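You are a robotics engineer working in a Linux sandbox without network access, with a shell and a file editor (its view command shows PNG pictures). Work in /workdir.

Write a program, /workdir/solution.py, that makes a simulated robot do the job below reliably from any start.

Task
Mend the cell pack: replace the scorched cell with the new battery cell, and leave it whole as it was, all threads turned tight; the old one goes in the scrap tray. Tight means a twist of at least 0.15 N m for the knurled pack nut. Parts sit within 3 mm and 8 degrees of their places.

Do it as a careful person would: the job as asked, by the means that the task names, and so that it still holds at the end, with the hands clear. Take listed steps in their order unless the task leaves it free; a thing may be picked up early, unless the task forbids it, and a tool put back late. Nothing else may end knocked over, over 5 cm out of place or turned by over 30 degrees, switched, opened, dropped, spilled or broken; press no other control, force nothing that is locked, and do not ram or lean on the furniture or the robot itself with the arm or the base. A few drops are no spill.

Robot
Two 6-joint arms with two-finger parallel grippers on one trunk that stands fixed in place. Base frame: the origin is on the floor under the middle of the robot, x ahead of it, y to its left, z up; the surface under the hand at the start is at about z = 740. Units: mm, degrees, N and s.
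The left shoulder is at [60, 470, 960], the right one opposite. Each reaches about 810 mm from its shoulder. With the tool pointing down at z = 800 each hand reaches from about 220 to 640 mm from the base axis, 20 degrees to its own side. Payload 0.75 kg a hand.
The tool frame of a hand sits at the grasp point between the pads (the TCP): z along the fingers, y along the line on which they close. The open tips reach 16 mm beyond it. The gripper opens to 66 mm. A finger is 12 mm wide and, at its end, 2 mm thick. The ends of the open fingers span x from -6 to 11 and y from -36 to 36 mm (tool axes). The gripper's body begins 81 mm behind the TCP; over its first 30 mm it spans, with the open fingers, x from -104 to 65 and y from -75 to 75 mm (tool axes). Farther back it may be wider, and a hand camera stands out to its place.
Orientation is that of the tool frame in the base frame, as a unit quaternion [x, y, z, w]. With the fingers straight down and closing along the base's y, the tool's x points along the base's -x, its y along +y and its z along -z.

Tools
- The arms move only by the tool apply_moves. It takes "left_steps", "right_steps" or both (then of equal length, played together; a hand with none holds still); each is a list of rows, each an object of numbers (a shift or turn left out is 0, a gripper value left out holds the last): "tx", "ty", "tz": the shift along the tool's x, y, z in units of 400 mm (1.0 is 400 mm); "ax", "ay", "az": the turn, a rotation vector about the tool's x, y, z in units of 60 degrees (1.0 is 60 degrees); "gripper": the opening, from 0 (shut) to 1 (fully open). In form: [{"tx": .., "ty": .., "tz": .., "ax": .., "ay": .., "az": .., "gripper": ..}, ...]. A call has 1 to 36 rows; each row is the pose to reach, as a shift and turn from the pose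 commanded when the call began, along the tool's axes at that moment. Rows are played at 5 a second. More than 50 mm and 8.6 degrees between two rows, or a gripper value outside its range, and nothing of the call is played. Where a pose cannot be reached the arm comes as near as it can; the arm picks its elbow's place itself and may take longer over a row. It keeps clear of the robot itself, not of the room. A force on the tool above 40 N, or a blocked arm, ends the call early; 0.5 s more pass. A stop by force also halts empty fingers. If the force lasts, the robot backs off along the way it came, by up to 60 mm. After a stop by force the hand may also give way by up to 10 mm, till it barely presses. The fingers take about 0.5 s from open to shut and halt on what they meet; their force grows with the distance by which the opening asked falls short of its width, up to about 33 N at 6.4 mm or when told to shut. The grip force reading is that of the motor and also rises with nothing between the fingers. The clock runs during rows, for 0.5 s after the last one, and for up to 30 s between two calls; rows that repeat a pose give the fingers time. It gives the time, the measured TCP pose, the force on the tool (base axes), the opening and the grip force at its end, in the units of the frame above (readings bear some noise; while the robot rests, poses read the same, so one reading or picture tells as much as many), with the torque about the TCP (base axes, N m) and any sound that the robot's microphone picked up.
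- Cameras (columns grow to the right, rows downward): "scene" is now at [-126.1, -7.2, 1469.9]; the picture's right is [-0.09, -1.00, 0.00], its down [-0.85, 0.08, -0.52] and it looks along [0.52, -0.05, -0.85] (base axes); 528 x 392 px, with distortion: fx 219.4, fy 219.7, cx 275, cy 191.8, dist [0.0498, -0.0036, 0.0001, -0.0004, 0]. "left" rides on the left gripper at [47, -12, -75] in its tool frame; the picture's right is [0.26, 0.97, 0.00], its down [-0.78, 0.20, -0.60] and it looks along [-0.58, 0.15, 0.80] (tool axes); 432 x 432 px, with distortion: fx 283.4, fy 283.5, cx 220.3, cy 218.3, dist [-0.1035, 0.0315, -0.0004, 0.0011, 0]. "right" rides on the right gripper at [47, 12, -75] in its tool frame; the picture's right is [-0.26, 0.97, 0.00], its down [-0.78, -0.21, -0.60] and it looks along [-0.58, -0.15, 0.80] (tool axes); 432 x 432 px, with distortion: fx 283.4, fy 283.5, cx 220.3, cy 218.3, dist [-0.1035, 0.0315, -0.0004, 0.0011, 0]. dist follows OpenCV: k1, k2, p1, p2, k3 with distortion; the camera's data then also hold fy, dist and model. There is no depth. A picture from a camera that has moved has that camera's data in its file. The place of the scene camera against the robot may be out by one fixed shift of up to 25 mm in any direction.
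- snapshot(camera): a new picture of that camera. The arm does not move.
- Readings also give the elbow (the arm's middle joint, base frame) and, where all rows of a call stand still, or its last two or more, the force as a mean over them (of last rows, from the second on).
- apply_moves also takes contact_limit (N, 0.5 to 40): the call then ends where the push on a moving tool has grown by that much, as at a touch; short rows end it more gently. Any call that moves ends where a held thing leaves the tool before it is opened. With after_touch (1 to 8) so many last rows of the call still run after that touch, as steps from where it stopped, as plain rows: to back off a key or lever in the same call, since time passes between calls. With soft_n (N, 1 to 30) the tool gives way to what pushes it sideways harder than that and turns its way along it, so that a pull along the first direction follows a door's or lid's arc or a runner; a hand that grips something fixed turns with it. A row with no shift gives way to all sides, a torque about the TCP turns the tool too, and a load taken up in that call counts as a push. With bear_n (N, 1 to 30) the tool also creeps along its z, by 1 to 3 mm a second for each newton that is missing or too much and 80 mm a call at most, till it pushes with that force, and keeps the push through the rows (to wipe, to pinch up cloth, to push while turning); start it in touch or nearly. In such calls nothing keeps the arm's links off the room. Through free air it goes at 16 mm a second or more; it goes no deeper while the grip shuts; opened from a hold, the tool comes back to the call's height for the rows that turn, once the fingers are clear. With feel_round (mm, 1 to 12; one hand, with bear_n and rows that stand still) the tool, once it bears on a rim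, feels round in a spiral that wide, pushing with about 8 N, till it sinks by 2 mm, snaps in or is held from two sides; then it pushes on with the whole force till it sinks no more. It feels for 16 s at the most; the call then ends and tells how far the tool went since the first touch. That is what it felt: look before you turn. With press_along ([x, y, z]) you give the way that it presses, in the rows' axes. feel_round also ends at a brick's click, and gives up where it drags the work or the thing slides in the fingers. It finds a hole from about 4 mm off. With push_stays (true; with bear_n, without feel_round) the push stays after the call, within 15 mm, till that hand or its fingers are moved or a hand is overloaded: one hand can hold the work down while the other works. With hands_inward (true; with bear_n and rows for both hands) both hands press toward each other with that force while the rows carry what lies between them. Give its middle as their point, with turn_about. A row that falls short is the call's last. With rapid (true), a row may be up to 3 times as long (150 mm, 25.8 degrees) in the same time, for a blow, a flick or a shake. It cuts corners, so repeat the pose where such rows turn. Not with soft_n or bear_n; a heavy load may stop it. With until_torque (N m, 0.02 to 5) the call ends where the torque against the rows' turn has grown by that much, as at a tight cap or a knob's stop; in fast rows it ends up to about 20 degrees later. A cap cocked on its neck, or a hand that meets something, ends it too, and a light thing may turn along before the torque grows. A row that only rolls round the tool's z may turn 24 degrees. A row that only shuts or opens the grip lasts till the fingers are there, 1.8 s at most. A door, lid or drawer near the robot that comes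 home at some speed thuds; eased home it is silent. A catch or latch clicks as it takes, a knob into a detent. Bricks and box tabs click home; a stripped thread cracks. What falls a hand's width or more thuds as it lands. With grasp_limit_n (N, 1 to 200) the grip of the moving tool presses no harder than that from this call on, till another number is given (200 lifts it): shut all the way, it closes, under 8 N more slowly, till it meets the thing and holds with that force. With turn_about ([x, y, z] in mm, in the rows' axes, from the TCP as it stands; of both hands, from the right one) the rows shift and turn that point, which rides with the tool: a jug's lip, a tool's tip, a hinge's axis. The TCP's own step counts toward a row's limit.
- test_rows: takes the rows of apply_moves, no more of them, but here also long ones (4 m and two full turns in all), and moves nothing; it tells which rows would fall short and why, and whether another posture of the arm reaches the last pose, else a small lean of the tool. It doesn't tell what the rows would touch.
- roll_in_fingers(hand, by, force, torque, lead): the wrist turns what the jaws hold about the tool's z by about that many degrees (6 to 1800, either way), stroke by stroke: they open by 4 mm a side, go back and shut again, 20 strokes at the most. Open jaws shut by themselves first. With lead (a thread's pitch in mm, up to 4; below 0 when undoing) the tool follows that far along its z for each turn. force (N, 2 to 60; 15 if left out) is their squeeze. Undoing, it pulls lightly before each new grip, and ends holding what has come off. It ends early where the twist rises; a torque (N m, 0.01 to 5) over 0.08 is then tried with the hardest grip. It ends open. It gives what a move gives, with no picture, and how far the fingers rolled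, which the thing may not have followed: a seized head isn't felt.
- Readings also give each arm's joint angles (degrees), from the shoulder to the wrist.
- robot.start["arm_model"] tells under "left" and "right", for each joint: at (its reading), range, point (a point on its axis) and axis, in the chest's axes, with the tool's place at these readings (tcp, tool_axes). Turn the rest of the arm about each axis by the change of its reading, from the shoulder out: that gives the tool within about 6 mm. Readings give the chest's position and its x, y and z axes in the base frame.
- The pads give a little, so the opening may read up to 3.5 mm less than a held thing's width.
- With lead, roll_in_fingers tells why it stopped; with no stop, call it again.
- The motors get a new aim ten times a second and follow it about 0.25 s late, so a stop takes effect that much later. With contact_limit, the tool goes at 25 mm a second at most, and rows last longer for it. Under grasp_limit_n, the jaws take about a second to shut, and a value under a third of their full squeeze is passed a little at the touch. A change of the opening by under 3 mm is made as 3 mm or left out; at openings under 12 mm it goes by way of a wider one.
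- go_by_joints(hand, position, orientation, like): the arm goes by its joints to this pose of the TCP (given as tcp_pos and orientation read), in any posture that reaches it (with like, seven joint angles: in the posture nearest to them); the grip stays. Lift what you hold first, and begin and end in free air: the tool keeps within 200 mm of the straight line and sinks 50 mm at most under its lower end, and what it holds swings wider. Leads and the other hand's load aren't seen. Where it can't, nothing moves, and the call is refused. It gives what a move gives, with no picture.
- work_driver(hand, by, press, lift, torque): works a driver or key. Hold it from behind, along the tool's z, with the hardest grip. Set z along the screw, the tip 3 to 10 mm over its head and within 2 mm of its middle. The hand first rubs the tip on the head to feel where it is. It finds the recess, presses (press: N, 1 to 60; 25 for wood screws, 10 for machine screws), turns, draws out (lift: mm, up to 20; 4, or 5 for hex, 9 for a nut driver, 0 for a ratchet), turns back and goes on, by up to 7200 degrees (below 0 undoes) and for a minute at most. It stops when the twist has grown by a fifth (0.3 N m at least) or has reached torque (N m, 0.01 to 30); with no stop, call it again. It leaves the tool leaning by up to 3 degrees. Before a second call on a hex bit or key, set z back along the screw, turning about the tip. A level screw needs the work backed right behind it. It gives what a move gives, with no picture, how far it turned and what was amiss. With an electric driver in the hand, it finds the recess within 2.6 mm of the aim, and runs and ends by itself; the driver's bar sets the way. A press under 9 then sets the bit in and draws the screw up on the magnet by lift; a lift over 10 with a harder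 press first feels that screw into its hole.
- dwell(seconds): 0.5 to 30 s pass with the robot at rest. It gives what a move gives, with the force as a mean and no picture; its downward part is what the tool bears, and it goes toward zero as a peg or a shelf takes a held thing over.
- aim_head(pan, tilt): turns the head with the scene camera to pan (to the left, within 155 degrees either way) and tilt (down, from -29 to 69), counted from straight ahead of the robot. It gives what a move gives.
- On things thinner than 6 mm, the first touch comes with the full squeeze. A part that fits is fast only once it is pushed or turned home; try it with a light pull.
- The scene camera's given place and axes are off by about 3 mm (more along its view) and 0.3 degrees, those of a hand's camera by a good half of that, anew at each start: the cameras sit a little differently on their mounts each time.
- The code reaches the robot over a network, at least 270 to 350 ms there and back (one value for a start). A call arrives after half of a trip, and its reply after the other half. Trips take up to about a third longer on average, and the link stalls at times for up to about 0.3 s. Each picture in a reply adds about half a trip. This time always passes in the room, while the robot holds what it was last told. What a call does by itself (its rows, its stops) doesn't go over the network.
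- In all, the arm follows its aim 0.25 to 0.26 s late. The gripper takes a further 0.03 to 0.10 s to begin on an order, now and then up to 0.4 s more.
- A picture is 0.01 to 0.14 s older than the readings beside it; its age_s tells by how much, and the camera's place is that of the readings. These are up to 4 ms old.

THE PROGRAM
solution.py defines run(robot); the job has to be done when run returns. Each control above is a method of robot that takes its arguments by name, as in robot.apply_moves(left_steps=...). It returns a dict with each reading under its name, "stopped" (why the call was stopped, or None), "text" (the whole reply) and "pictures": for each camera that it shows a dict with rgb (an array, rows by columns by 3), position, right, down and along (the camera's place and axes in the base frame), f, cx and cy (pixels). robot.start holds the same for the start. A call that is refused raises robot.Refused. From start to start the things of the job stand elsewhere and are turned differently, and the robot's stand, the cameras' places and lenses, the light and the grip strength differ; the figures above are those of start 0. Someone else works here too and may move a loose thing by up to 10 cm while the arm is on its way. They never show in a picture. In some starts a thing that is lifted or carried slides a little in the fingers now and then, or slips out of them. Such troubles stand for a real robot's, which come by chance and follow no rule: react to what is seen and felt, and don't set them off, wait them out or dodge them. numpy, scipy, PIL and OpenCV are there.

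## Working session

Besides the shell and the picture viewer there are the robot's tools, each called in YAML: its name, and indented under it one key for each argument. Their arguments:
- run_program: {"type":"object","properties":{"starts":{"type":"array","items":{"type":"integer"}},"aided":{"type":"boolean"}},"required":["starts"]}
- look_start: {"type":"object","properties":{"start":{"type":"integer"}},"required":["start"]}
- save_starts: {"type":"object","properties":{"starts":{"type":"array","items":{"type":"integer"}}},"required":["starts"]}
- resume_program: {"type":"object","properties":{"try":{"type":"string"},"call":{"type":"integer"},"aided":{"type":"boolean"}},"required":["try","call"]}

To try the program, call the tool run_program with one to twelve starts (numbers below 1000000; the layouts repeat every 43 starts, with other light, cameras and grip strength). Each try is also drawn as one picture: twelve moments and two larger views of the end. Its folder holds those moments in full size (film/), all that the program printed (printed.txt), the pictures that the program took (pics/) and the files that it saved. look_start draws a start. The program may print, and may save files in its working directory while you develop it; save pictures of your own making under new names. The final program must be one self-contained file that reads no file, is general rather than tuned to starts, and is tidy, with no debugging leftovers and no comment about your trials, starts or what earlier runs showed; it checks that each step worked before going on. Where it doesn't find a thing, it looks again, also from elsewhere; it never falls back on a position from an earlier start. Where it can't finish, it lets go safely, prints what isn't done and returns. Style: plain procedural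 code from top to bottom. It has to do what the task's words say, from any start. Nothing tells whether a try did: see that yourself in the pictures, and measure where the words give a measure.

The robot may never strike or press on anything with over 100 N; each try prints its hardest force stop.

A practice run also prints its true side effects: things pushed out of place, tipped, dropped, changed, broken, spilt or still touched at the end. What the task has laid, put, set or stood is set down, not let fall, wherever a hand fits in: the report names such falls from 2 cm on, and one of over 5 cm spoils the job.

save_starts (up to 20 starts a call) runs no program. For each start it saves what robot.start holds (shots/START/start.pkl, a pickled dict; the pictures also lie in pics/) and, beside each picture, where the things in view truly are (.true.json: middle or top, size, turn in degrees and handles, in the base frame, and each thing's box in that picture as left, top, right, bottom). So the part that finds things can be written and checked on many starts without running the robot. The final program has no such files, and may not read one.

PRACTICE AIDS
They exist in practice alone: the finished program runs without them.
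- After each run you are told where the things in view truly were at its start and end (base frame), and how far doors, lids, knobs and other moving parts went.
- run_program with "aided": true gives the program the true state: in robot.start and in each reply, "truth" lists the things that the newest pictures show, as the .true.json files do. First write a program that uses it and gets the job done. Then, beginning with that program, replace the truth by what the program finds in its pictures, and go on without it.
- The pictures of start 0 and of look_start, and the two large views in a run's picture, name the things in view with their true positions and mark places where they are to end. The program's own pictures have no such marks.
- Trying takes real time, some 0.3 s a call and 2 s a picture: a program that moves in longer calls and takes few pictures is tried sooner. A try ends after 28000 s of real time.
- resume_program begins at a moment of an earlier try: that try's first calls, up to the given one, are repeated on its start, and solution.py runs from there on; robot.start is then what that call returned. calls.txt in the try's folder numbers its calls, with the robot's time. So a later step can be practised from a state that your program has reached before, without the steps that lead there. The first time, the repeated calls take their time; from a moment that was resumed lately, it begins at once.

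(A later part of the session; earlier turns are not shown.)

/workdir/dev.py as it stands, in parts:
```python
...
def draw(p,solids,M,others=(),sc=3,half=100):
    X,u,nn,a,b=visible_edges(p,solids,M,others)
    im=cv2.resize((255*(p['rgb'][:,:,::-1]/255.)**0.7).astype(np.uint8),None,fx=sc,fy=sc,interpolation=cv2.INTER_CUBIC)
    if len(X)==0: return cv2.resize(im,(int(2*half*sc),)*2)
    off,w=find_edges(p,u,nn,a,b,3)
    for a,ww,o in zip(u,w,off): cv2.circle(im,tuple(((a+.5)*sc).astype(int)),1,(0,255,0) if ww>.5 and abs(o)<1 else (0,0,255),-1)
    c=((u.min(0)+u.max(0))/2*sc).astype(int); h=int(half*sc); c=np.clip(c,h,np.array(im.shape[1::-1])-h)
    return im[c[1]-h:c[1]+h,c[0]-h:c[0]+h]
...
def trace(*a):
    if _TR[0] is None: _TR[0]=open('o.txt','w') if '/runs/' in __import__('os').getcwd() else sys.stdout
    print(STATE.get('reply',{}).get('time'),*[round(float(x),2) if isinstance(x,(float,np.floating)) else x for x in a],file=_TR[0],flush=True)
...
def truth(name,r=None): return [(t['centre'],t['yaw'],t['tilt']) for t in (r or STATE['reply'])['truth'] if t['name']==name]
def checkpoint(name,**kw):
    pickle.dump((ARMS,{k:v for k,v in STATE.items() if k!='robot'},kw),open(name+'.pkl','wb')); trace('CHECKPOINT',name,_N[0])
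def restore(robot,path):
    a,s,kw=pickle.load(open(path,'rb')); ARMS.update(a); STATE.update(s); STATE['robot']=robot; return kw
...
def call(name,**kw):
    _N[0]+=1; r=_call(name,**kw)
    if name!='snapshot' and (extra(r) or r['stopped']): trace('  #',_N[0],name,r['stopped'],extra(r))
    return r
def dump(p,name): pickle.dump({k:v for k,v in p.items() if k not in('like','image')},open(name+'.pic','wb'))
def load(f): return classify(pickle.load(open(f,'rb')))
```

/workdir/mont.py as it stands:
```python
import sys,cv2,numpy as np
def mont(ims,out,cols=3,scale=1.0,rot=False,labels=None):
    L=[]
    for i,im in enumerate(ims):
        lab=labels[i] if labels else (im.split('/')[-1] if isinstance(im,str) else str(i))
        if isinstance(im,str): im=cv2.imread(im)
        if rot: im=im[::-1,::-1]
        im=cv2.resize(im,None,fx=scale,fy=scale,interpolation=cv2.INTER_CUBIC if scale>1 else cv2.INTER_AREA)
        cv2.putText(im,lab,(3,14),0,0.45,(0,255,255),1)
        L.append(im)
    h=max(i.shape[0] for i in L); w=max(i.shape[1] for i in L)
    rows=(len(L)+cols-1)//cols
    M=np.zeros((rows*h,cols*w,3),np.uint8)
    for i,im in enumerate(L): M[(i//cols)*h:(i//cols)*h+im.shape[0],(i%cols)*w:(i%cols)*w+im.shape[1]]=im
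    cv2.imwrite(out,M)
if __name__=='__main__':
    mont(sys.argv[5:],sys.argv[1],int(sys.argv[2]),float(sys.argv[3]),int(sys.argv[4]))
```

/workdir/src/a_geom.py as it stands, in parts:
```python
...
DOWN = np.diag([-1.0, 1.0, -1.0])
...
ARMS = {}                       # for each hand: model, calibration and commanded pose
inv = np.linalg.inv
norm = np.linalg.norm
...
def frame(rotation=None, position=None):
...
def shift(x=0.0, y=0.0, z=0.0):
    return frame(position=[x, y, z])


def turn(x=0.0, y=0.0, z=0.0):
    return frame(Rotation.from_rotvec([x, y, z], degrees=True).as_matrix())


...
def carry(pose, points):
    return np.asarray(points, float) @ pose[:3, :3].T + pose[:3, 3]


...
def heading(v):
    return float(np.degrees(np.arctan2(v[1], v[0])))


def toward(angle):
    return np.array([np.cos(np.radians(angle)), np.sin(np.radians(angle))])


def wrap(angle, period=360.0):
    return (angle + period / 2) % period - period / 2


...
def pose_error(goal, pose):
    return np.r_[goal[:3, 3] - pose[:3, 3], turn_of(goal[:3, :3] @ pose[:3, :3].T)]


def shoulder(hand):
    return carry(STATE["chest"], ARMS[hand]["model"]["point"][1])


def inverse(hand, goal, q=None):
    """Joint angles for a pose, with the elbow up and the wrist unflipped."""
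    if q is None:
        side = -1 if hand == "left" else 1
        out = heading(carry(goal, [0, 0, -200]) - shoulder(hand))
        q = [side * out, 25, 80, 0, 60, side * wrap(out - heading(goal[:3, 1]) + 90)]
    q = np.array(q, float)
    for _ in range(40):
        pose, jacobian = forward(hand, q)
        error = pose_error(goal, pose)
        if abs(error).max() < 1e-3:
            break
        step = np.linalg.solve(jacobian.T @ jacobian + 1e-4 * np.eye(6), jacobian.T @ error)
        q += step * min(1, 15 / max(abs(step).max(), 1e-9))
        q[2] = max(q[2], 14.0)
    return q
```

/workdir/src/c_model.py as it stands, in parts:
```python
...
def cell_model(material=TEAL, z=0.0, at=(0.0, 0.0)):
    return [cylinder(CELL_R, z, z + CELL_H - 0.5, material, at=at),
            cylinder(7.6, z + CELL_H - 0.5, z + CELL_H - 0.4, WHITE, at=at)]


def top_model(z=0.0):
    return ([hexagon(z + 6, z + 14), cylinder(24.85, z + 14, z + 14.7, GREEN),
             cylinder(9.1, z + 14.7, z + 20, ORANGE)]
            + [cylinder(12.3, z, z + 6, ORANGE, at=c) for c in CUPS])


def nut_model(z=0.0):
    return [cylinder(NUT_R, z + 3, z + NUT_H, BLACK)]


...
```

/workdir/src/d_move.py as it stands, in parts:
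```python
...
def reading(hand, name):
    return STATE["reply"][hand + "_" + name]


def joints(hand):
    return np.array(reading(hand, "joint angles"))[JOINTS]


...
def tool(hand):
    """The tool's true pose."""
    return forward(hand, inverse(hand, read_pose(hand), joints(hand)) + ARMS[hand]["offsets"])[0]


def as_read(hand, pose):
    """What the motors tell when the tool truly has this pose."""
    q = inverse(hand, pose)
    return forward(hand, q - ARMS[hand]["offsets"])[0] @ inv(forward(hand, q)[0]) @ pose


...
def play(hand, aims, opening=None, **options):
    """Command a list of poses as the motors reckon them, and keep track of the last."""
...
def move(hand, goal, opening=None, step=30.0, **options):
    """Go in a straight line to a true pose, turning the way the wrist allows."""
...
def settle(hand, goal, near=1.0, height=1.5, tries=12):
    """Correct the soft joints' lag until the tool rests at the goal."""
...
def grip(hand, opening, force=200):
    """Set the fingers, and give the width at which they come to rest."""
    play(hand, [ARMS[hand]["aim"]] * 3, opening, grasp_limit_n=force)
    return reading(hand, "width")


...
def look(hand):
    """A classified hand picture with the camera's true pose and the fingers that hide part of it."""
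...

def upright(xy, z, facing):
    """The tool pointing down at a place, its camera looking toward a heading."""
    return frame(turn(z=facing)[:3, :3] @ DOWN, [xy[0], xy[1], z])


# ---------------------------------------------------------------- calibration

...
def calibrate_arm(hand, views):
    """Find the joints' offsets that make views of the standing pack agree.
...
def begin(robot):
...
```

```bash
cd /workdir; D=$(ls -d runs/*|tail -1); cut -c1-700 $D/o.txt; python3 mont.py /tmp/a.png 6 0.6 1 $(ls $D/pics/*left.png | tail -6)
```

```text
56.8   # 1 roll_in_fingers None ['fingers rolled: -90.0', 'strokes: 2']
56.8 see 0.85 140 [-2.13 -2.76  0.59  0.15 -0.1  -5.57] tool [-0.04 -3.06 -0.8  -0.23 -0.11 89.72] 38.6 0.1 [2.6, -1.8, 1.3] [0.15, 0.11, -0.02] [([329.0, -11.0, 834.0], -8.0, 0)] [([329.0, -11.0, 787.0], -38.0, 0)]
85.9   # 3 roll_in_fingers None ['fingers rolled: -180.0', 'strokes: 3']
85.9 see 0.9 156 [ -2.4   -2.41   0.46   0.17  -0.08 -25.46] tool [-1.33 -2.38 -1.13  0.22 -0.45 89.01] 38.6 0.0 [0.4, 0.0, -0.1] [-0.08, 0.02, -0.02] [([329.0, -10.0, 834.0], 171.0, 0)] [([329.0, -10.0, 787.0], 2.0, 0)]
164.3   # 5 roll_in_fingers None ['fingers rolled: -351.0', 'strokes: 5']
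164.3 see 0.44 99 [ -2.73  -3.99   0.78   0.23   0.83 -26.06] tool [ -1.4   -2.2    1.3    0.5   -0.68 137.41] 65.9 0.0 [-3.6, 6.3, -0.7] [-0.21, -0.06, 0.01] [([328.0, -12.0, 835.0], 160.0, 0)] [([328.0, -12.0, 787.0], 95.0, 0)]
237.8   # 7 roll_in_fingers the grip shut on nothing ['fingers rolled: -190.0', 'strokes: 3', 'stopped: the grip shut on nothing']
237.8 see 0.92 146 [-1.02 -2.4   0.69 -0.12  0.9   0.6 ] tool [ -6.29  -7.92  -4.48   0.83  -0.06 -34.1 ] 34.3 15.2 [-1.7, 3.1, 1.7] [-0.2, 0.04, 0.02] [([330.0, -11.0, 835.0], -11.0, 0)] [([330.0, -11.0, 787.0], -149.0, 0)]
240.8   # 9 roll_in_fingers the jaws are shut, and hold nothing ['fingers rolled: 0.0', 'strokes: 0', 'stopped: the jaws are shut, and hold nothing']
240.8 see 0.92 148 [-1.27 -2.26  0.68 -0.1   0.66  1.04] tool [ -6.62  -7.79  -4.41   0.85  -0.19 -33.86] 33.5 17.3 [0.4, -2.3, 2.3] [-0.12, 0.13, 0.0] [([330.0, -11.0, 835.0], -11.0, 0)] [([330.0, -11.0, 787.0], -149.0, 0)]
243.8   # 11 roll_in_fingers the jaws are shut, and hold nothing ['fingers rolled: 0.0', 'strokes: 0', 'stopped: the jaws are shut, and hold nothing']
243.8 see 0.92 149 [-1.41 -2.15  1.11  0.03  0.31  0.91] tool [ -6.65  -7.67  -3.93   0.96   0.05 -33.93] 33.5 16.7 [2.3, -3.7, 3.3] [0.15, 0.22, 0.0] [([329.0, -11.0, 835.0], -11.0, 1)] [([330.0, -11.0, 787.0], -149.0, 1)]
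243.8 [{'name': 'cell pack base', 'centre': [330.0, -11.0, 787.0], 'size': [64.0, 55.0, 94.0], 'yaw': -149.0, 'tilt': 1, 'foot_top_z': [740.0, 835.0]}, {'name': 'battery cell', 'centre': [322.0, -24.0, 781.0], 'size': [18.0, 18.0, 65.0], 'yaw': -150.0, 'tilt': 1, 'foot_top_z': [748.0, 813.0]}, {'name': 'battery cell', 'centre': [338.0, 161.0, 772.0], 'size': [18.0, 18.0, 65.0], 'yaw': -91.0, 'tilt': 0, 'foot_top_z': [740.0, 805.0]}, {'name': 'cell pack top', 'centre': [330.0, -11.0, 818.0], 'size': [64.0, 55.0, 20.0], 'yaw': -152.0, 'tilt': 1, 'foot_top_z': [807.0, 828.0]}, {'name': 'knurled pack nut', 'centre': [329.0, -11.0, 835.0], 'size': [26.0, 26.0, 14.0], 'yaw': -11.0, 'tilt': 1, 'foo
```

View /tmp/a.png

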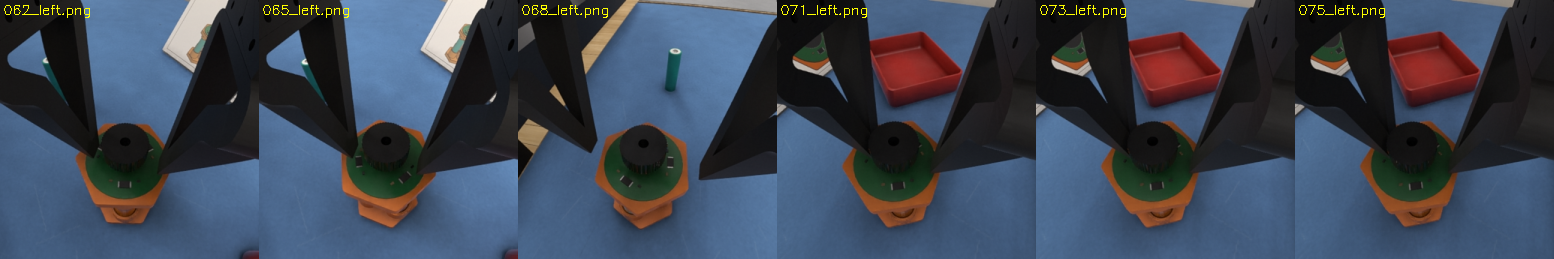

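```bash
cd /workdir; cat > solution.py <<'E'
import sys; sys.path.insert(0,'/workdir')
exec(open('/workdir/dev.py').read())
def run(robot):
    k=restore(robot,'/workdir/runs/008_start1/atnut.pkl'); W,G=k['W'],k['G']; h='left'
    def see():
        n,b=truth('knurled pack nut')[0],truth('cell pack base')[0]
        trace('tool',pose_error(tool(h),G).round(1),reading(h,'width'),reading(h,'gripper_force'),reading(h,'wrist_force'),reading(h,'moment'),n[0],'base',b[1:],'rel',wrap(n[1]-b[1]))
    def roll(a,n=1,still=0,**kw):
        A=ARMS[h]['aim']; play(h,[A@turn(z=a*(i+1)/n) for i in range(n)]+[A@turn(z=a)]*still,**kw); see()
    grip(h,0); see()
    roll(0,10,bear_n=15)
    for i in range(8): roll(5,2,4,bear_n=15)
    trace('undo')
    for i in range(12): roll(-5,2,4,bear_n=15)
    roll(-80,10,4,bear_n=6)
    grip(h,36); see()
E
```

```text
(no output)
```

resume_program:
  try: "008_start1"
  call: 49
  aided: true

```text
start 1: the program ran to its end; ended at 101 s after 24 calls; force stops 0; side effects: bp lid is still touched; picture: runs/011_start1/film.png
truly, at the start (base frame, mm): cell pack base middle [332.0, -8.0, 787.0], turned -92.0 degrees; battery cell middle [339.0, -22.0, 780.0], turned -92.0 degrees; battery cell middle [338.0, 161.0, 772.0], turned -91.0 degrees; cell pack top middle [332.0, -8.0, 817.0], turned -92.0 degrees; knurled pack nut middle [332.0, -8.0, 834.0], turned -92.0 degrees; scorched cell middle [316.0, -8.0, 780.0], turned -92.0 degrees; scrap top [382.0, -201.0, 744.0], turned -50.0 degrees; scrap tray middle [382.0, -201.0, 757.0], turned -50.0 degrees; leaflet middle [626.0, -51.0, 873.0], turned -97.0 degrees
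truly, at the end (base frame, mm): cell pack base middle [339.0, -10.0, 787.0], turned -90.0 degrees; battery cell middle [338.0, 161.0, 772.0], turned -91.0 degrees; cell pack top middle [339.0, -9.0, 817.0], turned -87.0 degrees; knurled pack nut middle [339.0, -9.0, 834.0], turned 5.0 degrees; scorched cell middle [324.0, -10.0, 780.0], turned -89.0 degrees; scrap top [382.0, -201.0, 744.0], turned -50.0 degrees; scrap tray middle [382.0, -201.0, 757.0], turned -50.0 degrees; leaflet middle [626.0, -51.0, 873.0], turned -97.0 degrees
```

```bash
cd /workdir; D=$(ls -d runs/*|tail -1); cut -c1-300 $D/o.txt
```

```text
50.7 tool [ 0.1 -0.9 -0.2 -0.2 -0.2 -0.2] 24.6 33.0 [0.7, -1.4, 5.2] [0.22, 0.15, 0.0] [332.0, -9.0, 834.0] base (-93.0, 0) rel 0.0
53.6 tool [ 2.6 -4.4  0.3 -1.2 -0.9  0.2] 24.2 33.1 [0.9, 1.2, 15.4] [0.14, 0.02, 0.0] [334.0, -12.0, 835.0] base (-93.0, 2) rel 0.0
55.7 tool [ 3.3 -5.   0.2 -1.5 -1.1 -4.6] 24.2 32.7 [-2.8, 5.2, 15.1] [-0.07, -0.11, 0.04] [335.0, -13.0, 835.0] base (-95.0, 2) rel -4.0
57.8 tool [ 4.5 -4.  -0.7 -1.3 -1.4 -9.6] 24.2 33.4 [-3.3, 7.8, 17.1] [-0.06, -0.08, 0.04] [336.0, -12.0, 834.0] base (-98.0, 1) rel -6.0
59.9 tool [  5.2  -3.3  -1.8  -1.3  -1.2 -14.3] 24.2 33.0 [-0.8, 4.5, 16.3] [0.05, 0.07, 0.03] [337.0, -11.0, 834.0] base (-101.0, 0) rel -8.0
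61.9 tool [  5.7  -3.7  -2.2  -1.1  -1.2 -18.7] 24.2 33.2 [-3.0, 5.8, 15.0] [-0.02, -0.07, 0.1] [337.0, -11.0, 834.0] base (-102.0, 0) rel -11.0
64.0 tool [  6.2  -4.1  -2.8  -1.3  -1.6 -23.5] 24.2 33.1 [-1.3, 4.8, 16.2] [0.17, 0.07, 0.15] [338.0, -12.0, 834.0] base (-104.0, 0) rel -13.0
66.1 tool [  6.5  -4.5  -3.2  -1.4  -1.7 -28.7] 24.2 33.2 [2.0, 0.2, 17.8] [0.23, 0.01, 0.13] [338.0, -12.0, 834.0] base (-105.0, 0) rel -17.0
68.2 tool [  6.5  -5.1  -3.9  -1.4  -2.  -33.9] 24.2 33.1 [3.3, -0.5, 16.1] [0.13, 0.07, 0.05] [338.0, -12.0, 834.0] base (-107.0, 0) rel -19.0
70.3 tool [  6.3  -5.4  -4.   -1.4  -2.  -38.9] 24.2 33.3 [2.6, -2.5, 16.9] [0.16, 0.16, 0.06] [338.0, -13.0, 834.0] base (-107.0, 0) rel -25.0
70.3 undo
72.3 tool [  6.5  -5.6  -4.   -1.2  -1.9 -34.9] 24.2 32.7 [2.3, -2.5, 16.9] [0.22, 0.12, -0.06] [338.0, -13.0, 834.0] base (-107.0, 0) rel -21.0
74.4 tool [  6.4  -5.6  -4.1  -1.5  -1.9 -30. ] 24.2 32.6 [1.0, -0.3, 16.2] [0.08, 0.03, -0.07] [338.0, -13.0, 834.0] base (-107.0, 0) rel -16.0
76.5 tool [  6.4  -5.6  -4.1  -1.5  -1.8 -25.1] 24.2 33.2 [0.7, 1.0, 16.6] [0.16, 0.06, -0.05] [338.0, -13.0, 834.0] base (-106.0, 0) rel -13.0
78.6 tool [  6.4  -5.4  -4.   -1.7  -1.8 -20.5] 24.2 33.0 [1.5, -0.1, 15.9] [0.02, 0.04, -0.07] [338.0, -13.0, 834.0] base (-106.0, 0) rel -8.0
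80.6 tool [  6.4  -5.4  -4.1  -1.7  -1.7 -15.1] 24.2 32.9 [1.0, 0.0, 17.7] [0.17, 0.06, -0.06] [338.0, -13.0, 834.0] base (-106.0, 0) rel -3.0
82.7 tool [  6.4  -5.6  -4.1  -1.7  -1.6 -10.4] 24.2 33.7 [0.8, -0.7, 17.6] [0.1, 0.11, -0.05] [338.0, -13.0, 834.0] base (-105.0, 0) rel 0.0
84.8 tool [ 6.4 -5.6 -4.1 -1.7 -1.5 -5.5] 24.2 33.1 [0.3, -0.1, 17.3] [0.14, 0.02, -0.06] [338.0, -14.0, 834.0] base (-105.0, 0) rel 5.0
86.8 tool [ 6.4 -5.7 -4.2 -1.9 -1.5 -0.2] 24.2 32.8 [0.7, 1.0, 16.0] [0.07, -0.11, -0.04] [338.0, -14.0, 834.0] base (-105.0, 0) rel 10.0
88.9 tool [ 6.4 -5.7 -4.2 -1.9 -1.4  4.4] 24.2 33.2 [1.4, -0.1, 17.3] [0.28, -0.1, -0.07] [338.0, -14.0, 834.0] base (-104.0, 0) rel 14.0
91.0 tool [ 6.4 -5.7 -4.1 -2.1 -1.7  9.6] 24.2 33.4 [0.1, 1.5, 16.2] [0.17, -0.18, -0.09] [338.0, -14.0, 834.0] base (-104.0, 0) rel 19.0
93.0 tool [ 6.4 -5.6 -4.1 -2.2 -1.6 14.1] 24.2 33.6 [3.3, -3.1, 17.9] [0.43, -0.18, -0.15] [338.0, -14.0, 834.0] base (-103.0, 0) rel 22.0
95.1 tool [ 6.6 -5.6 -4.1 -2.4 -1.5 19. ] 24.2 33.1 [3.9, -3.7, 17.6] [0.62, -0.15, -0.12] [338.0, -14.0, 834.0] base (-102.0, 0) rel 26.0
98.8 tool [  7.4  -0.9  -3.7  -1.6   0.  100. ] 24.2 32.8 [1.4, 0.2, 9.1] [0.21, 0.06, -0.07] [339.0, -10.0, 834.0] base (-91.0, 1) rel 95.0
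100.5 tool [  7.2  -1.7  -3.9  -1.5  -0.  100.2] 35.9 0.1 [-1.8, 5.3, 6.0] [-0.05, -0.09, -0.04] [339.0, -9.0, 834.0] base (-90.0, 1) rel 94.0
```

```bash
cd /workdir; python3 - <<'E'
s=open('solution.py').read()
a=s.index("    grip(h,0); see()")
s=s[:a]+'''    roll(-40,4,4); roll(-5,2,6); roll(5,2,6); roll(5,2,6)
    settle(h,G@turn(z=-40)@shift(z=-2),.5,2)
    grip(h,0); see()
    for i in range(16): roll(10,2,4,bear_n=12)
    grip(h,36); see()
'''
open('solution.py','w').write(s)
E
```

```text
(no output)
```

resume_program:
  try: "008_start1"
  call: 49
  aided: true

```text
start 1: the program ran to its end; ended at 105 s after 33 calls; force stops 0; side effects: bp lid is still touched; picture: runs/012_start1/film.png
truly, at the start (base frame, mm): cell pack base middle [332.0, -8.0, 787.0], turned -92.0 degrees; battery cell middle [339.0, -22.0, 780.0], turned -92.0 degrees; battery cell middle [338.0, 161.0, 772.0], turned -91.0 degrees; cell pack top middle [332.0, -8.0, 817.0], turned -92.0 degrees; knurled pack nut middle [332.0, -8.0, 834.0], turned -92.0 degrees; scorched cell middle [316.0, -8.0, 780.0], turned -92.0 degrees; scrap top [382.0, -201.0, 744.0], turned -50.0 degrees; scrap tray middle [382.0, -201.0, 757.0], turned -50.0 degrees; leaflet middle [626.0, -51.0, 873.0], turned -97.0 degrees
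truly, at the end (base frame, mm): cell pack base middle [325.0, -26.0, 787.0], turned -167.0 degrees; battery cell middle [314.0, -36.0, 781.0], turned -167.0 degrees; battery cell middle [338.0, 161.0, 772.0], turned -91.0 degrees; cell pack top middle [325.0, -24.0, 817.0], turned -166.0 degrees; knurled pack nut middle [325.0, -25.0, 834.0], turned 145.0 degrees; scorched cell middle [321.0, -10.0, 780.0], turned -167.0 degrees; scrap top [382.0, -201.0, 744.0], turned -50.0 degrees; scrap tray middle [382.0, -201.0, 757.0], turned -50.0 degrees; leaflet middle [626.0, -51.0, 873.0], turned -97.0 degrees
```

```bash
cd /workdir; D=$(ls -d runs/*|tail -1); grep -v settle $D/o.txt | cut -c1-300
```

```text
51.5 tool [-0.2 -1.1 -1.8 -0.2 -0.1 39.9] 35.9 0.0 [2.3, -4.0, 1.4] [0.23, 0.08, -0.04] [332.0, -8.0, 834.0] base (-92.0, 0) rel 0.0
54.0 tool [-0.3 -2.  -0.1 -0.2  0.  44.5] 35.9 0.0 [1.5, -0.8, 1.1] [0.1, 0.0, -0.04] [332.0, -8.0, 834.0] base (-92.0, 0) rel 0.0
56.5 tool [-0.9 -1.4 -1.4  0.   0.  40. ] 35.9 0.1 [-3.4, 4.6, -0.3] [-0.19, -0.17, -0.01] [332.0, -8.0, 834.0] base (-92.0, 0) rel 0.0
58.9 tool [-0.4 -1.2 -1.3 -0.  -0.2 35. ] 35.9 0.1 [-1.9, 2.3, 0.1] [-0.06, 0.02, 0.0] [332.0, -8.0, 834.0] base (-92.0, 0) rel 0.0
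69.3 tool [-0.8 -0.9  3.4  0.  -0.1 39.9] 24.6 33.3 [2.6, -3.6, 0.7] [-0.05, -0.05, -0.01] [331.0, -9.0, 834.0] base (-93.0, 0) rel 0.0
71.4 tool [ 1.1 -5.4  2.8 -1.8 -0.6 29.9] 24.2 32.8 [2.5, -2.2, 13.6] [0.36, 0.03, 0.01] [333.0, -13.0, 834.0] base (-100.0, 1) rel 0.0
73.5 tool [ 3.2 -5.9  2.4 -2.2 -1.  20.2] 24.2 32.8 [0.4, -0.5, 15.2] [0.31, 0.14, 0.0] [335.0, -14.0, 834.0] base (-104.0, 1) rel -4.0
75.5 tool [ 4.2 -5.5  1.5 -2.3 -1.3 11.1] 24.2 32.9 [-2.7, 5.4, 13.5] [0.3, 0.02, 0.13] [336.0, -14.0, 834.0] base (-106.0, 0) rel -9.0
77.7 tool [ 5.3 -6.   1.4 -2.2 -1.5  1.3] 24.2 32.4 [-2.6, 2.9, 12.8] [0.23, 0.08, 0.12] [337.0, -14.0, 834.0] base (-109.0, 0) rel -15.0
79.7 tool [ 5.7 -6.2  0.7 -2.3 -1.8 -8.4] 24.2 33.6 [-0.5, 3.6, 12.0] [0.23, 0.04, 0.14] [338.0, -14.0, 834.0] base (-112.0, 0) rel -21.0
81.8 tool [  6.2  -6.4   0.3  -2.4  -2.2 -18.4] 24.2 32.9 [-2.0, 4.9, 10.9] [-0.17, -0.17, 0.2] [338.0, -15.0, 834.0] base (-114.0, 0) rel -28.0
83.9 tool [  7.   -6.6   0.   -2.4  -2.4 -28.2] 24.2 33.2 [-1.8, 3.9, 12.6] [-0.06, -0.04, 0.19] [339.0, -15.0, 834.0] base (-117.0, 0) rel -33.0
86.0 tool [  7.3  -6.8  -0.4  -2.   -2.7 -38.1] 24.6 33.0 [1.2, -0.7, 13.6] [0.1, 0.13, 0.2] [339.0, -16.0, 834.0] base (-119.0, 0) rel -40.0
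88.1 tool [  8.2  -6.7  -0.9  -1.8  -2.9 -48.1] 24.6 32.5 [-2.2, 5.9, 14.3] [-0.05, -0.07, 0.2] [340.0, -16.0, 834.0] base (-122.0, 0) rel -43.0
90.2 tool [  9.4  -5.5  -1.3  -1.2  -3.2 -58.7] 24.2 33.0 [2.2, -1.1, 12.8] [0.08, 0.1, 0.1] [340.0, -17.0, 834.0] base (-123.0, 0) rel -44.0
92.3 tool [ 11.1  -4.4  -1.5  -1.   -3.2 -68.1] 23.8 33.3 [-0.8, 5.0, 13.1] [-0.15, -0.05, 0.16] [340.0, -17.0, 834.0] base (-125.0, 0) rel -44.0
94.3 tool [ 12.6  -4.2  -1.7  -1.   -3.5 -77.8] 23.4 33.4 [0.1, 4.7, 11.8] [-0.13, 0.01, 0.21] [340.0, -18.0, 834.0] base (-127.0, 0) rel -46.0
96.4 tool [  9.7  -7.6  -1.2  -1.   -4.1 -88.7] 23.4 32.8 [2.0, -0.7, 13.7] [0.17, 0.19, 0.05] [337.0, -20.0, 834.0] base (-137.0, 0) rel -47.0
98.5 tool [  6.8 -11.1  -1.2  -0.8  -4.7 -98.9] 23.4 33.2 [1.6, -1.9, 13.6] [-0.17, 0.07, 0.1] [333.0, -23.0, 834.0] base (-147.0, 1) rel -47.0
100.5 tool [   3.1  -13.7   -1.1   -0.6   -4.9 -109.3] 23.4 32.8 [-0.6, 0.6, 12.1] [-0.25, -0.12, 0.07] [329.0, -24.0, 834.0] base (-157.0, 1) rel -47.0
102.6 tool [  -0.4  -16.1   -1.2   -0.2   -5.3 -119.5] 23.4 33.4 [2.0, -5.7, 13.8] [-0.08, 0.1, 0.11] [325.0, -26.0, 834.0] base (-166.0, 1) rel -48.0
104.5 tool [  -0.5  -14.5   -4.    -0.1   -4.5 -120.3] 35.9 0.1 [0.1, -2.5, 13.5] [0.06, -0.15, 0.04] [325.0, -25.0, 834.0] base (-167.0, 1) rel -48.0
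```

```bash
cd /workdir; python3 - <<'E'
s=open('src/a_geom.py').read()
a=s.index("def inverse"); b=s.index("    q = np.array(q, float)")
s=s[:a]+'''def wrist_of(pose):
    return carry(pose, [0, 0, -200])


def posture(hand, goal):
    """Rough joint angles for a pose, with the elbow up and the forearm rolled least."""
    side = -1 if hand == "left" else 1
    out = wrist_of(goal) - shoulder(hand)
    rise = heading([norm(out[:2]), out[2]])
    bend = np.degrees(np.arccos(min(norm(out) / 606, 0.995)))
    local = (inv(turn(z=heading(out)) @ turn(y=bend - rise)) @ goal)[:3, :3] @ [[0, 0, -1], [0, 1, 0], [1, 0, 0]]
    roll, pitch, spin = Rotation.from_matrix(local).as_euler("XYX", degrees=True)
    if abs(roll) > 90:
        roll, pitch, spin = wrap(roll + 180), -pitch, wrap(spin + 180)
    return [side * heading(out), 78.7 - rise - bend, 11.3 + 2 * bend, side * roll, pitch, side * spin]


def inverse(hand, goal, q=None):
    """Joint angles for a pose, near q if that is given."""
    q = np.array(posture(hand, goal) if q is None else q, float)
'''+s[b+len("    q = np.array(q, float)\n"):]
open('src/a_geom.py','w').write(s)
s=open('src/d_move.py').read()
a=s.index("def upright"); b=s.index("# ---------------------------------------------------------------- calibration")
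s=s[:a]+'''def upright(xy, z, facing, tilt=0.0):
    """The tool at a place, its camera looking toward a heading; tilt raises it from pointing down."""
    return frame((turn(z=facing) @ turn(y=-tilt))[:3, :3] @ DOWN, [xy[0], xy[1], z])


def swing(hand, goal):
    """Go by the joints to a true pose, which lets the wrist bend the other way."""
    aim = as_read(hand, goal)
    like = np.insert(inverse(hand, aim), 2, 0.0)
    call("go_by_joints", hand=hand, position=aim[:3, 3].tolist(),
         orientation=Rotation.from_matrix(aim[:3, :3]).as_quat().tolist(), like=like.tolist())
    ARMS[hand]["aim"] = aim


'''+s[b:]
open('src/d_move.py','w').write(s)
E
cat > x.py <<'E'
exec(open('dev.py').read())
class R: start=pickle.load(open('shots/1/start.pkl','rb'))
begin(R)
for h,G in(('left',upright([332,-8],820,-90,80)),('right',upright([332,-8],820,88,80)),('right',upright([332,-100],950,88,50)),('left',upright([332,-8],820,-90)),('right',upright([332,-8],820,-90))): print(np.array(posture(h,G)),inverse(h,G))
E
python3 x.py
cat > solution.py <<'E'
import sys; sys.path.insert(0,'/workdir')
exec(open('/workdir/dev.py').read())
def run(robot):
    k=restore(robot,'/workdir/runs/008_start1/atnut.pkl'); W,G=k['W'],k['G']; h='left'; o='right'
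    PACK=BASE+top_model(TOP_Z)+nut_model(NUT_Z)+[s for k,c in enumerate(CUPS) for s in cell_model(OTHER,8,c)]
    move(h,shift(z=120)@G)
    a=heading(W[:3,0])-90; V=W; views=[]
    swing(o,upright(W[:2,3]-130*toward(a),920,a,70))
    for back,z,t in((90,850,55),(70,830,65),(45,820,80)):
        move(o,upright(V[:2,3]-back*toward(a),z,a,t)); p=look(o); dump(p,f'v{back}')
        M,q,n=fit(p,PACK,inv(p['pose'])@V,p['fingers'],reaches=(30,20,12,8,5,3,3),pivot=80); trace('fit',q,n,joints(o))
        views.append((p['q'],M)); V,_=calibrate_arm(o,views); cv2.imwrite(f'd{back}.png',draw(p,PACK,M,p['fingers'],1.2,216))
    a=heading(V[:3,0])-90
    H=upright(V[:2,3],817,a,80)@shift(-3,0,-11)
    settle(o,shift(*-45*toward(a))@H,1); settle(o,H,.6,.8); grip(o,0); p=look(o); trace(pose_error(H,tool(o)),reading(o,'width'),truth('cell pack base'))
    move(h,shift(z=20)@G)
    p=look(h); M,q,n=fit(p,PACK,inv(p['pose'])@W,p['fingers'],pivot=80); A=p['pose']@M; trace(q,n,pose_error(A,W))
    G=upright(carry(A,[0,0,95]),843,-70); settle(h,G,.5,1)
    checkpoint('held',W=W,G=G)
    for s in(-1,1): trace(call('test_rows',left_steps=[dict(az=s*i/3) for i in range(1,9)])['text'])
    look(h); look(o); call('snapshot',camera='scene')
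E
```

```text
0.0 mount left [ 0.92  0.03 -1.82] 0.98
0.0 mount right [ 2.35  0.42 -0.17] 0.97
[ 45.94  45.72 107.41 -51.09 -61.66  20.92] [ 45.97  46.43 107.29 -50.83 -61.97  20.35]
[ 45.    44.39 111.31 -48.94 -62.96  18.37] [ 45.01  45.14 111.18 -48.71 -63.33  17.8 ]
[ 39.12   6.55 117.57  66.61  38.95 -97.28] [ 39.14   7.4  117.46  67.39  38.65 -98.34]
[ 60.36  48.39  59.48  -0.    72.13 -29.64] [ 60.36  48.78  59.33  -0.02  71.93 -29.68]
[ 59.51  45.22  65.5    0.    69.27 149.51] [ 59.52  45.61  65.41   0.03  68.94 149.46]
```

resume_program:
  try: "008_start1"
  call: 49
  aided: true

```text
start 1: the program ran to its end; ended at 98 s after 46 calls; force stops 1, the hardest at 47 N; side effects: bp lid is still touched; picture: runs/013_start1/film.png
truly, at the start (base frame, mm): cell pack base middle [332.0, -8.0, 787.0], turned -92.0 degrees; battery cell middle [339.0, -22.0, 780.0], turned -92.0 degrees; battery cell middle [338.0, 161.0, 772.0], turned -91.0 degrees; cell pack top middle [332.0, -8.0, 817.0], turned -92.0 degrees; knurled pack nut middle [332.0, -8.0, 834.0], turned -92.0 degrees; scorched cell middle [316.0, -8.0, 780.0], turned -92.0 degrees; scrap top [382.0, -201.0, 744.0], turned -50.0 degrees; scrap tray middle [382.0, -201.0, 757.0], turned -50.0 degrees; leaflet middle [626.0, -51.0, 873.0], turned -97.0 degrees
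truly, at the end (base frame, mm): cell pack base middle [350.0, -13.0, 789.0], turned -94.0 degrees; battery cell middle [356.0, -27.0, 782.0], turned -94.0 degrees; battery cell middle [359.0, 0.0, 782.0], turned -94.0 degrees; battery cell middle [338.0, 161.0, 772.0], turned -91.0 degrees; cell pack top middle [352.0, -13.0, 819.0], turned -95.0 degrees; knurled pack nut middle [354.0, -13.0, 835.0], turned -108.0 degrees; scorched cell middle [334.0, -12.0, 783.0], turned -94.0 degrees; scrap tray middle [382.0, -201.0, 757.0], turned -50.0 degrees; leaflet middle [626.0, -51.0, 873.0], turned -97.0 degrees
```

```bash
cd /workdir; D=$(ls -d runs/*|tail -1); cat $D/o.txt | cut -c1-400; python3 mont.py /tmp/a.png 3 1 1 $D/d90.png $D/d70.png $D/d45.png $(ls $D/pics/*.png | tail -3)
```

```text
56.2 fit 0.69 259 [ 37.7  24.8 121.  -81.6 -40.3  43.7]
56.2 calibrate right [-0.    0.53  0.22  0.66 -1.13 -0.28  0.03 -0.    0.02 -5.58  2.02  0.22] 0.07
59.1 fit 0.72 201 [ 37.1  32.  121.  -67.3 -49.3  27.1]
59.1 calibrate right [-0.    0.57 -0.79 -2.73 -1.59  1.95  0.18 -0.01  0.09 -4.22  1.18  1.66] 0.67
62.1 fit 0.5 107 [ 38.8  42.6 118.7 -52.1 -65.6  14.4]
62.1 calibrate right [ 0.    1.49 -1.89 -1.45 -1.37  1.46 -0.53 -0.11 -0.25  8.76  4.93 -0.23] 1.73
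62.1 settle [ 9.61 -5.36  6.93  0.95 -0.64 -0.89] [-2.6, -2.4, 4.5]
64.2 settle [ 0.95 -0.22  5.08  0.36 -0.39  0.04] [-1.7, -0.5, 0.5]
65.3 settle [ 1.07 -0.16  4.71  0.26 -0.3  -0.2 ] [0.9, 0.2, -4.5]
66.4 settle [-0.13 -0.24 -0.43  0.06 -0.51 -0.19] [1.2, 0.7, -5.6]
66.4 settle [ 1.47 44.96 -0.73  0.02 -0.36 -0.13] [1.2, 0.7, -5.6]
68.9 settle [ 0.19  5.29 -8.14 -0.47  0.83 -0.27] [-2.3, -3.3, 3.8]
70.7 settle [ 2.37  0.27 -0.83 -0.27  0.29 -0.31] [-3.2, -4.3, 3.3]
72.3 settle [ 1.1  -2.01  0.56 -0.13  0.14 -0.53] [-4.3, -3.1, 3.4]
73.9 settle [ 1.08 -1.71  1.22  0.05  0.1  -0.54] [-0.5, 1.9, 0.2]
75.5 settle [-0.88 -0.5   1.03 -0.02 -0.02 -0.  ] [0.1, 1.9, 0.4]
77.4 settle [-0.38  1.1   3.11  0.2  -0.36  0.27] [1.7, 1.6, -2.4]
79.0 settle [-0.4   1.58  3.63  0.43 -0.36  0.4 ] [2.1, 2.9, -4.8]
80.7 settle [-0.83  1.5   3.36  0.37 -0.04  0.48] [2.6, 3.0, -5.1]
82.5 settle [ 0.81  1.13  1.69  0.37 -0.06 -0.1 ] [0.6, 1.0, -5.1]
84.1 settle [ 0.31  0.3  -0.06  0.12 -0.09 -0.11] [0.2, 1.1, -4.5]
86.3 [-1.68  0.89 -1.49  0.01 -0.07 -0.03] 54.6 [([339.0, -6.0, 790.0], -93.0, 3)]
88.6 0.83 226 [ 4.85  1.95  4.51 -0.59  3.34 -0.83]
88.6 settle [ 10.65   3.7  -25.5    0.43   0.39 -19.92] [-0.1, 0.3, 1.4]
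91.0 settle [  2.65   5.52 -15.27   0.37   0.82  -2.66] [-5.7, 6.6, 17.0]
93.0 settle [ -0.63   6.81 -14.97   0.94   1.3    2.74] [-2.7, 0.3, 32.0]
95.2   # 41 apply_moves stopped in row 3 (left hand): the force on the tool passed its limit at 47 N (the readings are from after the stop); the commanded pose is now the measured one ['stops so far: 1, the hardest at 47 N', 'stopped in row 3 (left hand): the force on the tool passed its limit at 47 N (the readings are from after the stop); the commanded pose is now the measured one']
95.2 CHECKPOINT held 41
95.2   # 42 test_rows None ['every row is in reach']
95.2 every row is in reach
95.2   # 43 test_rows None ['every row is in reach']
95.2 every row is in reach
```

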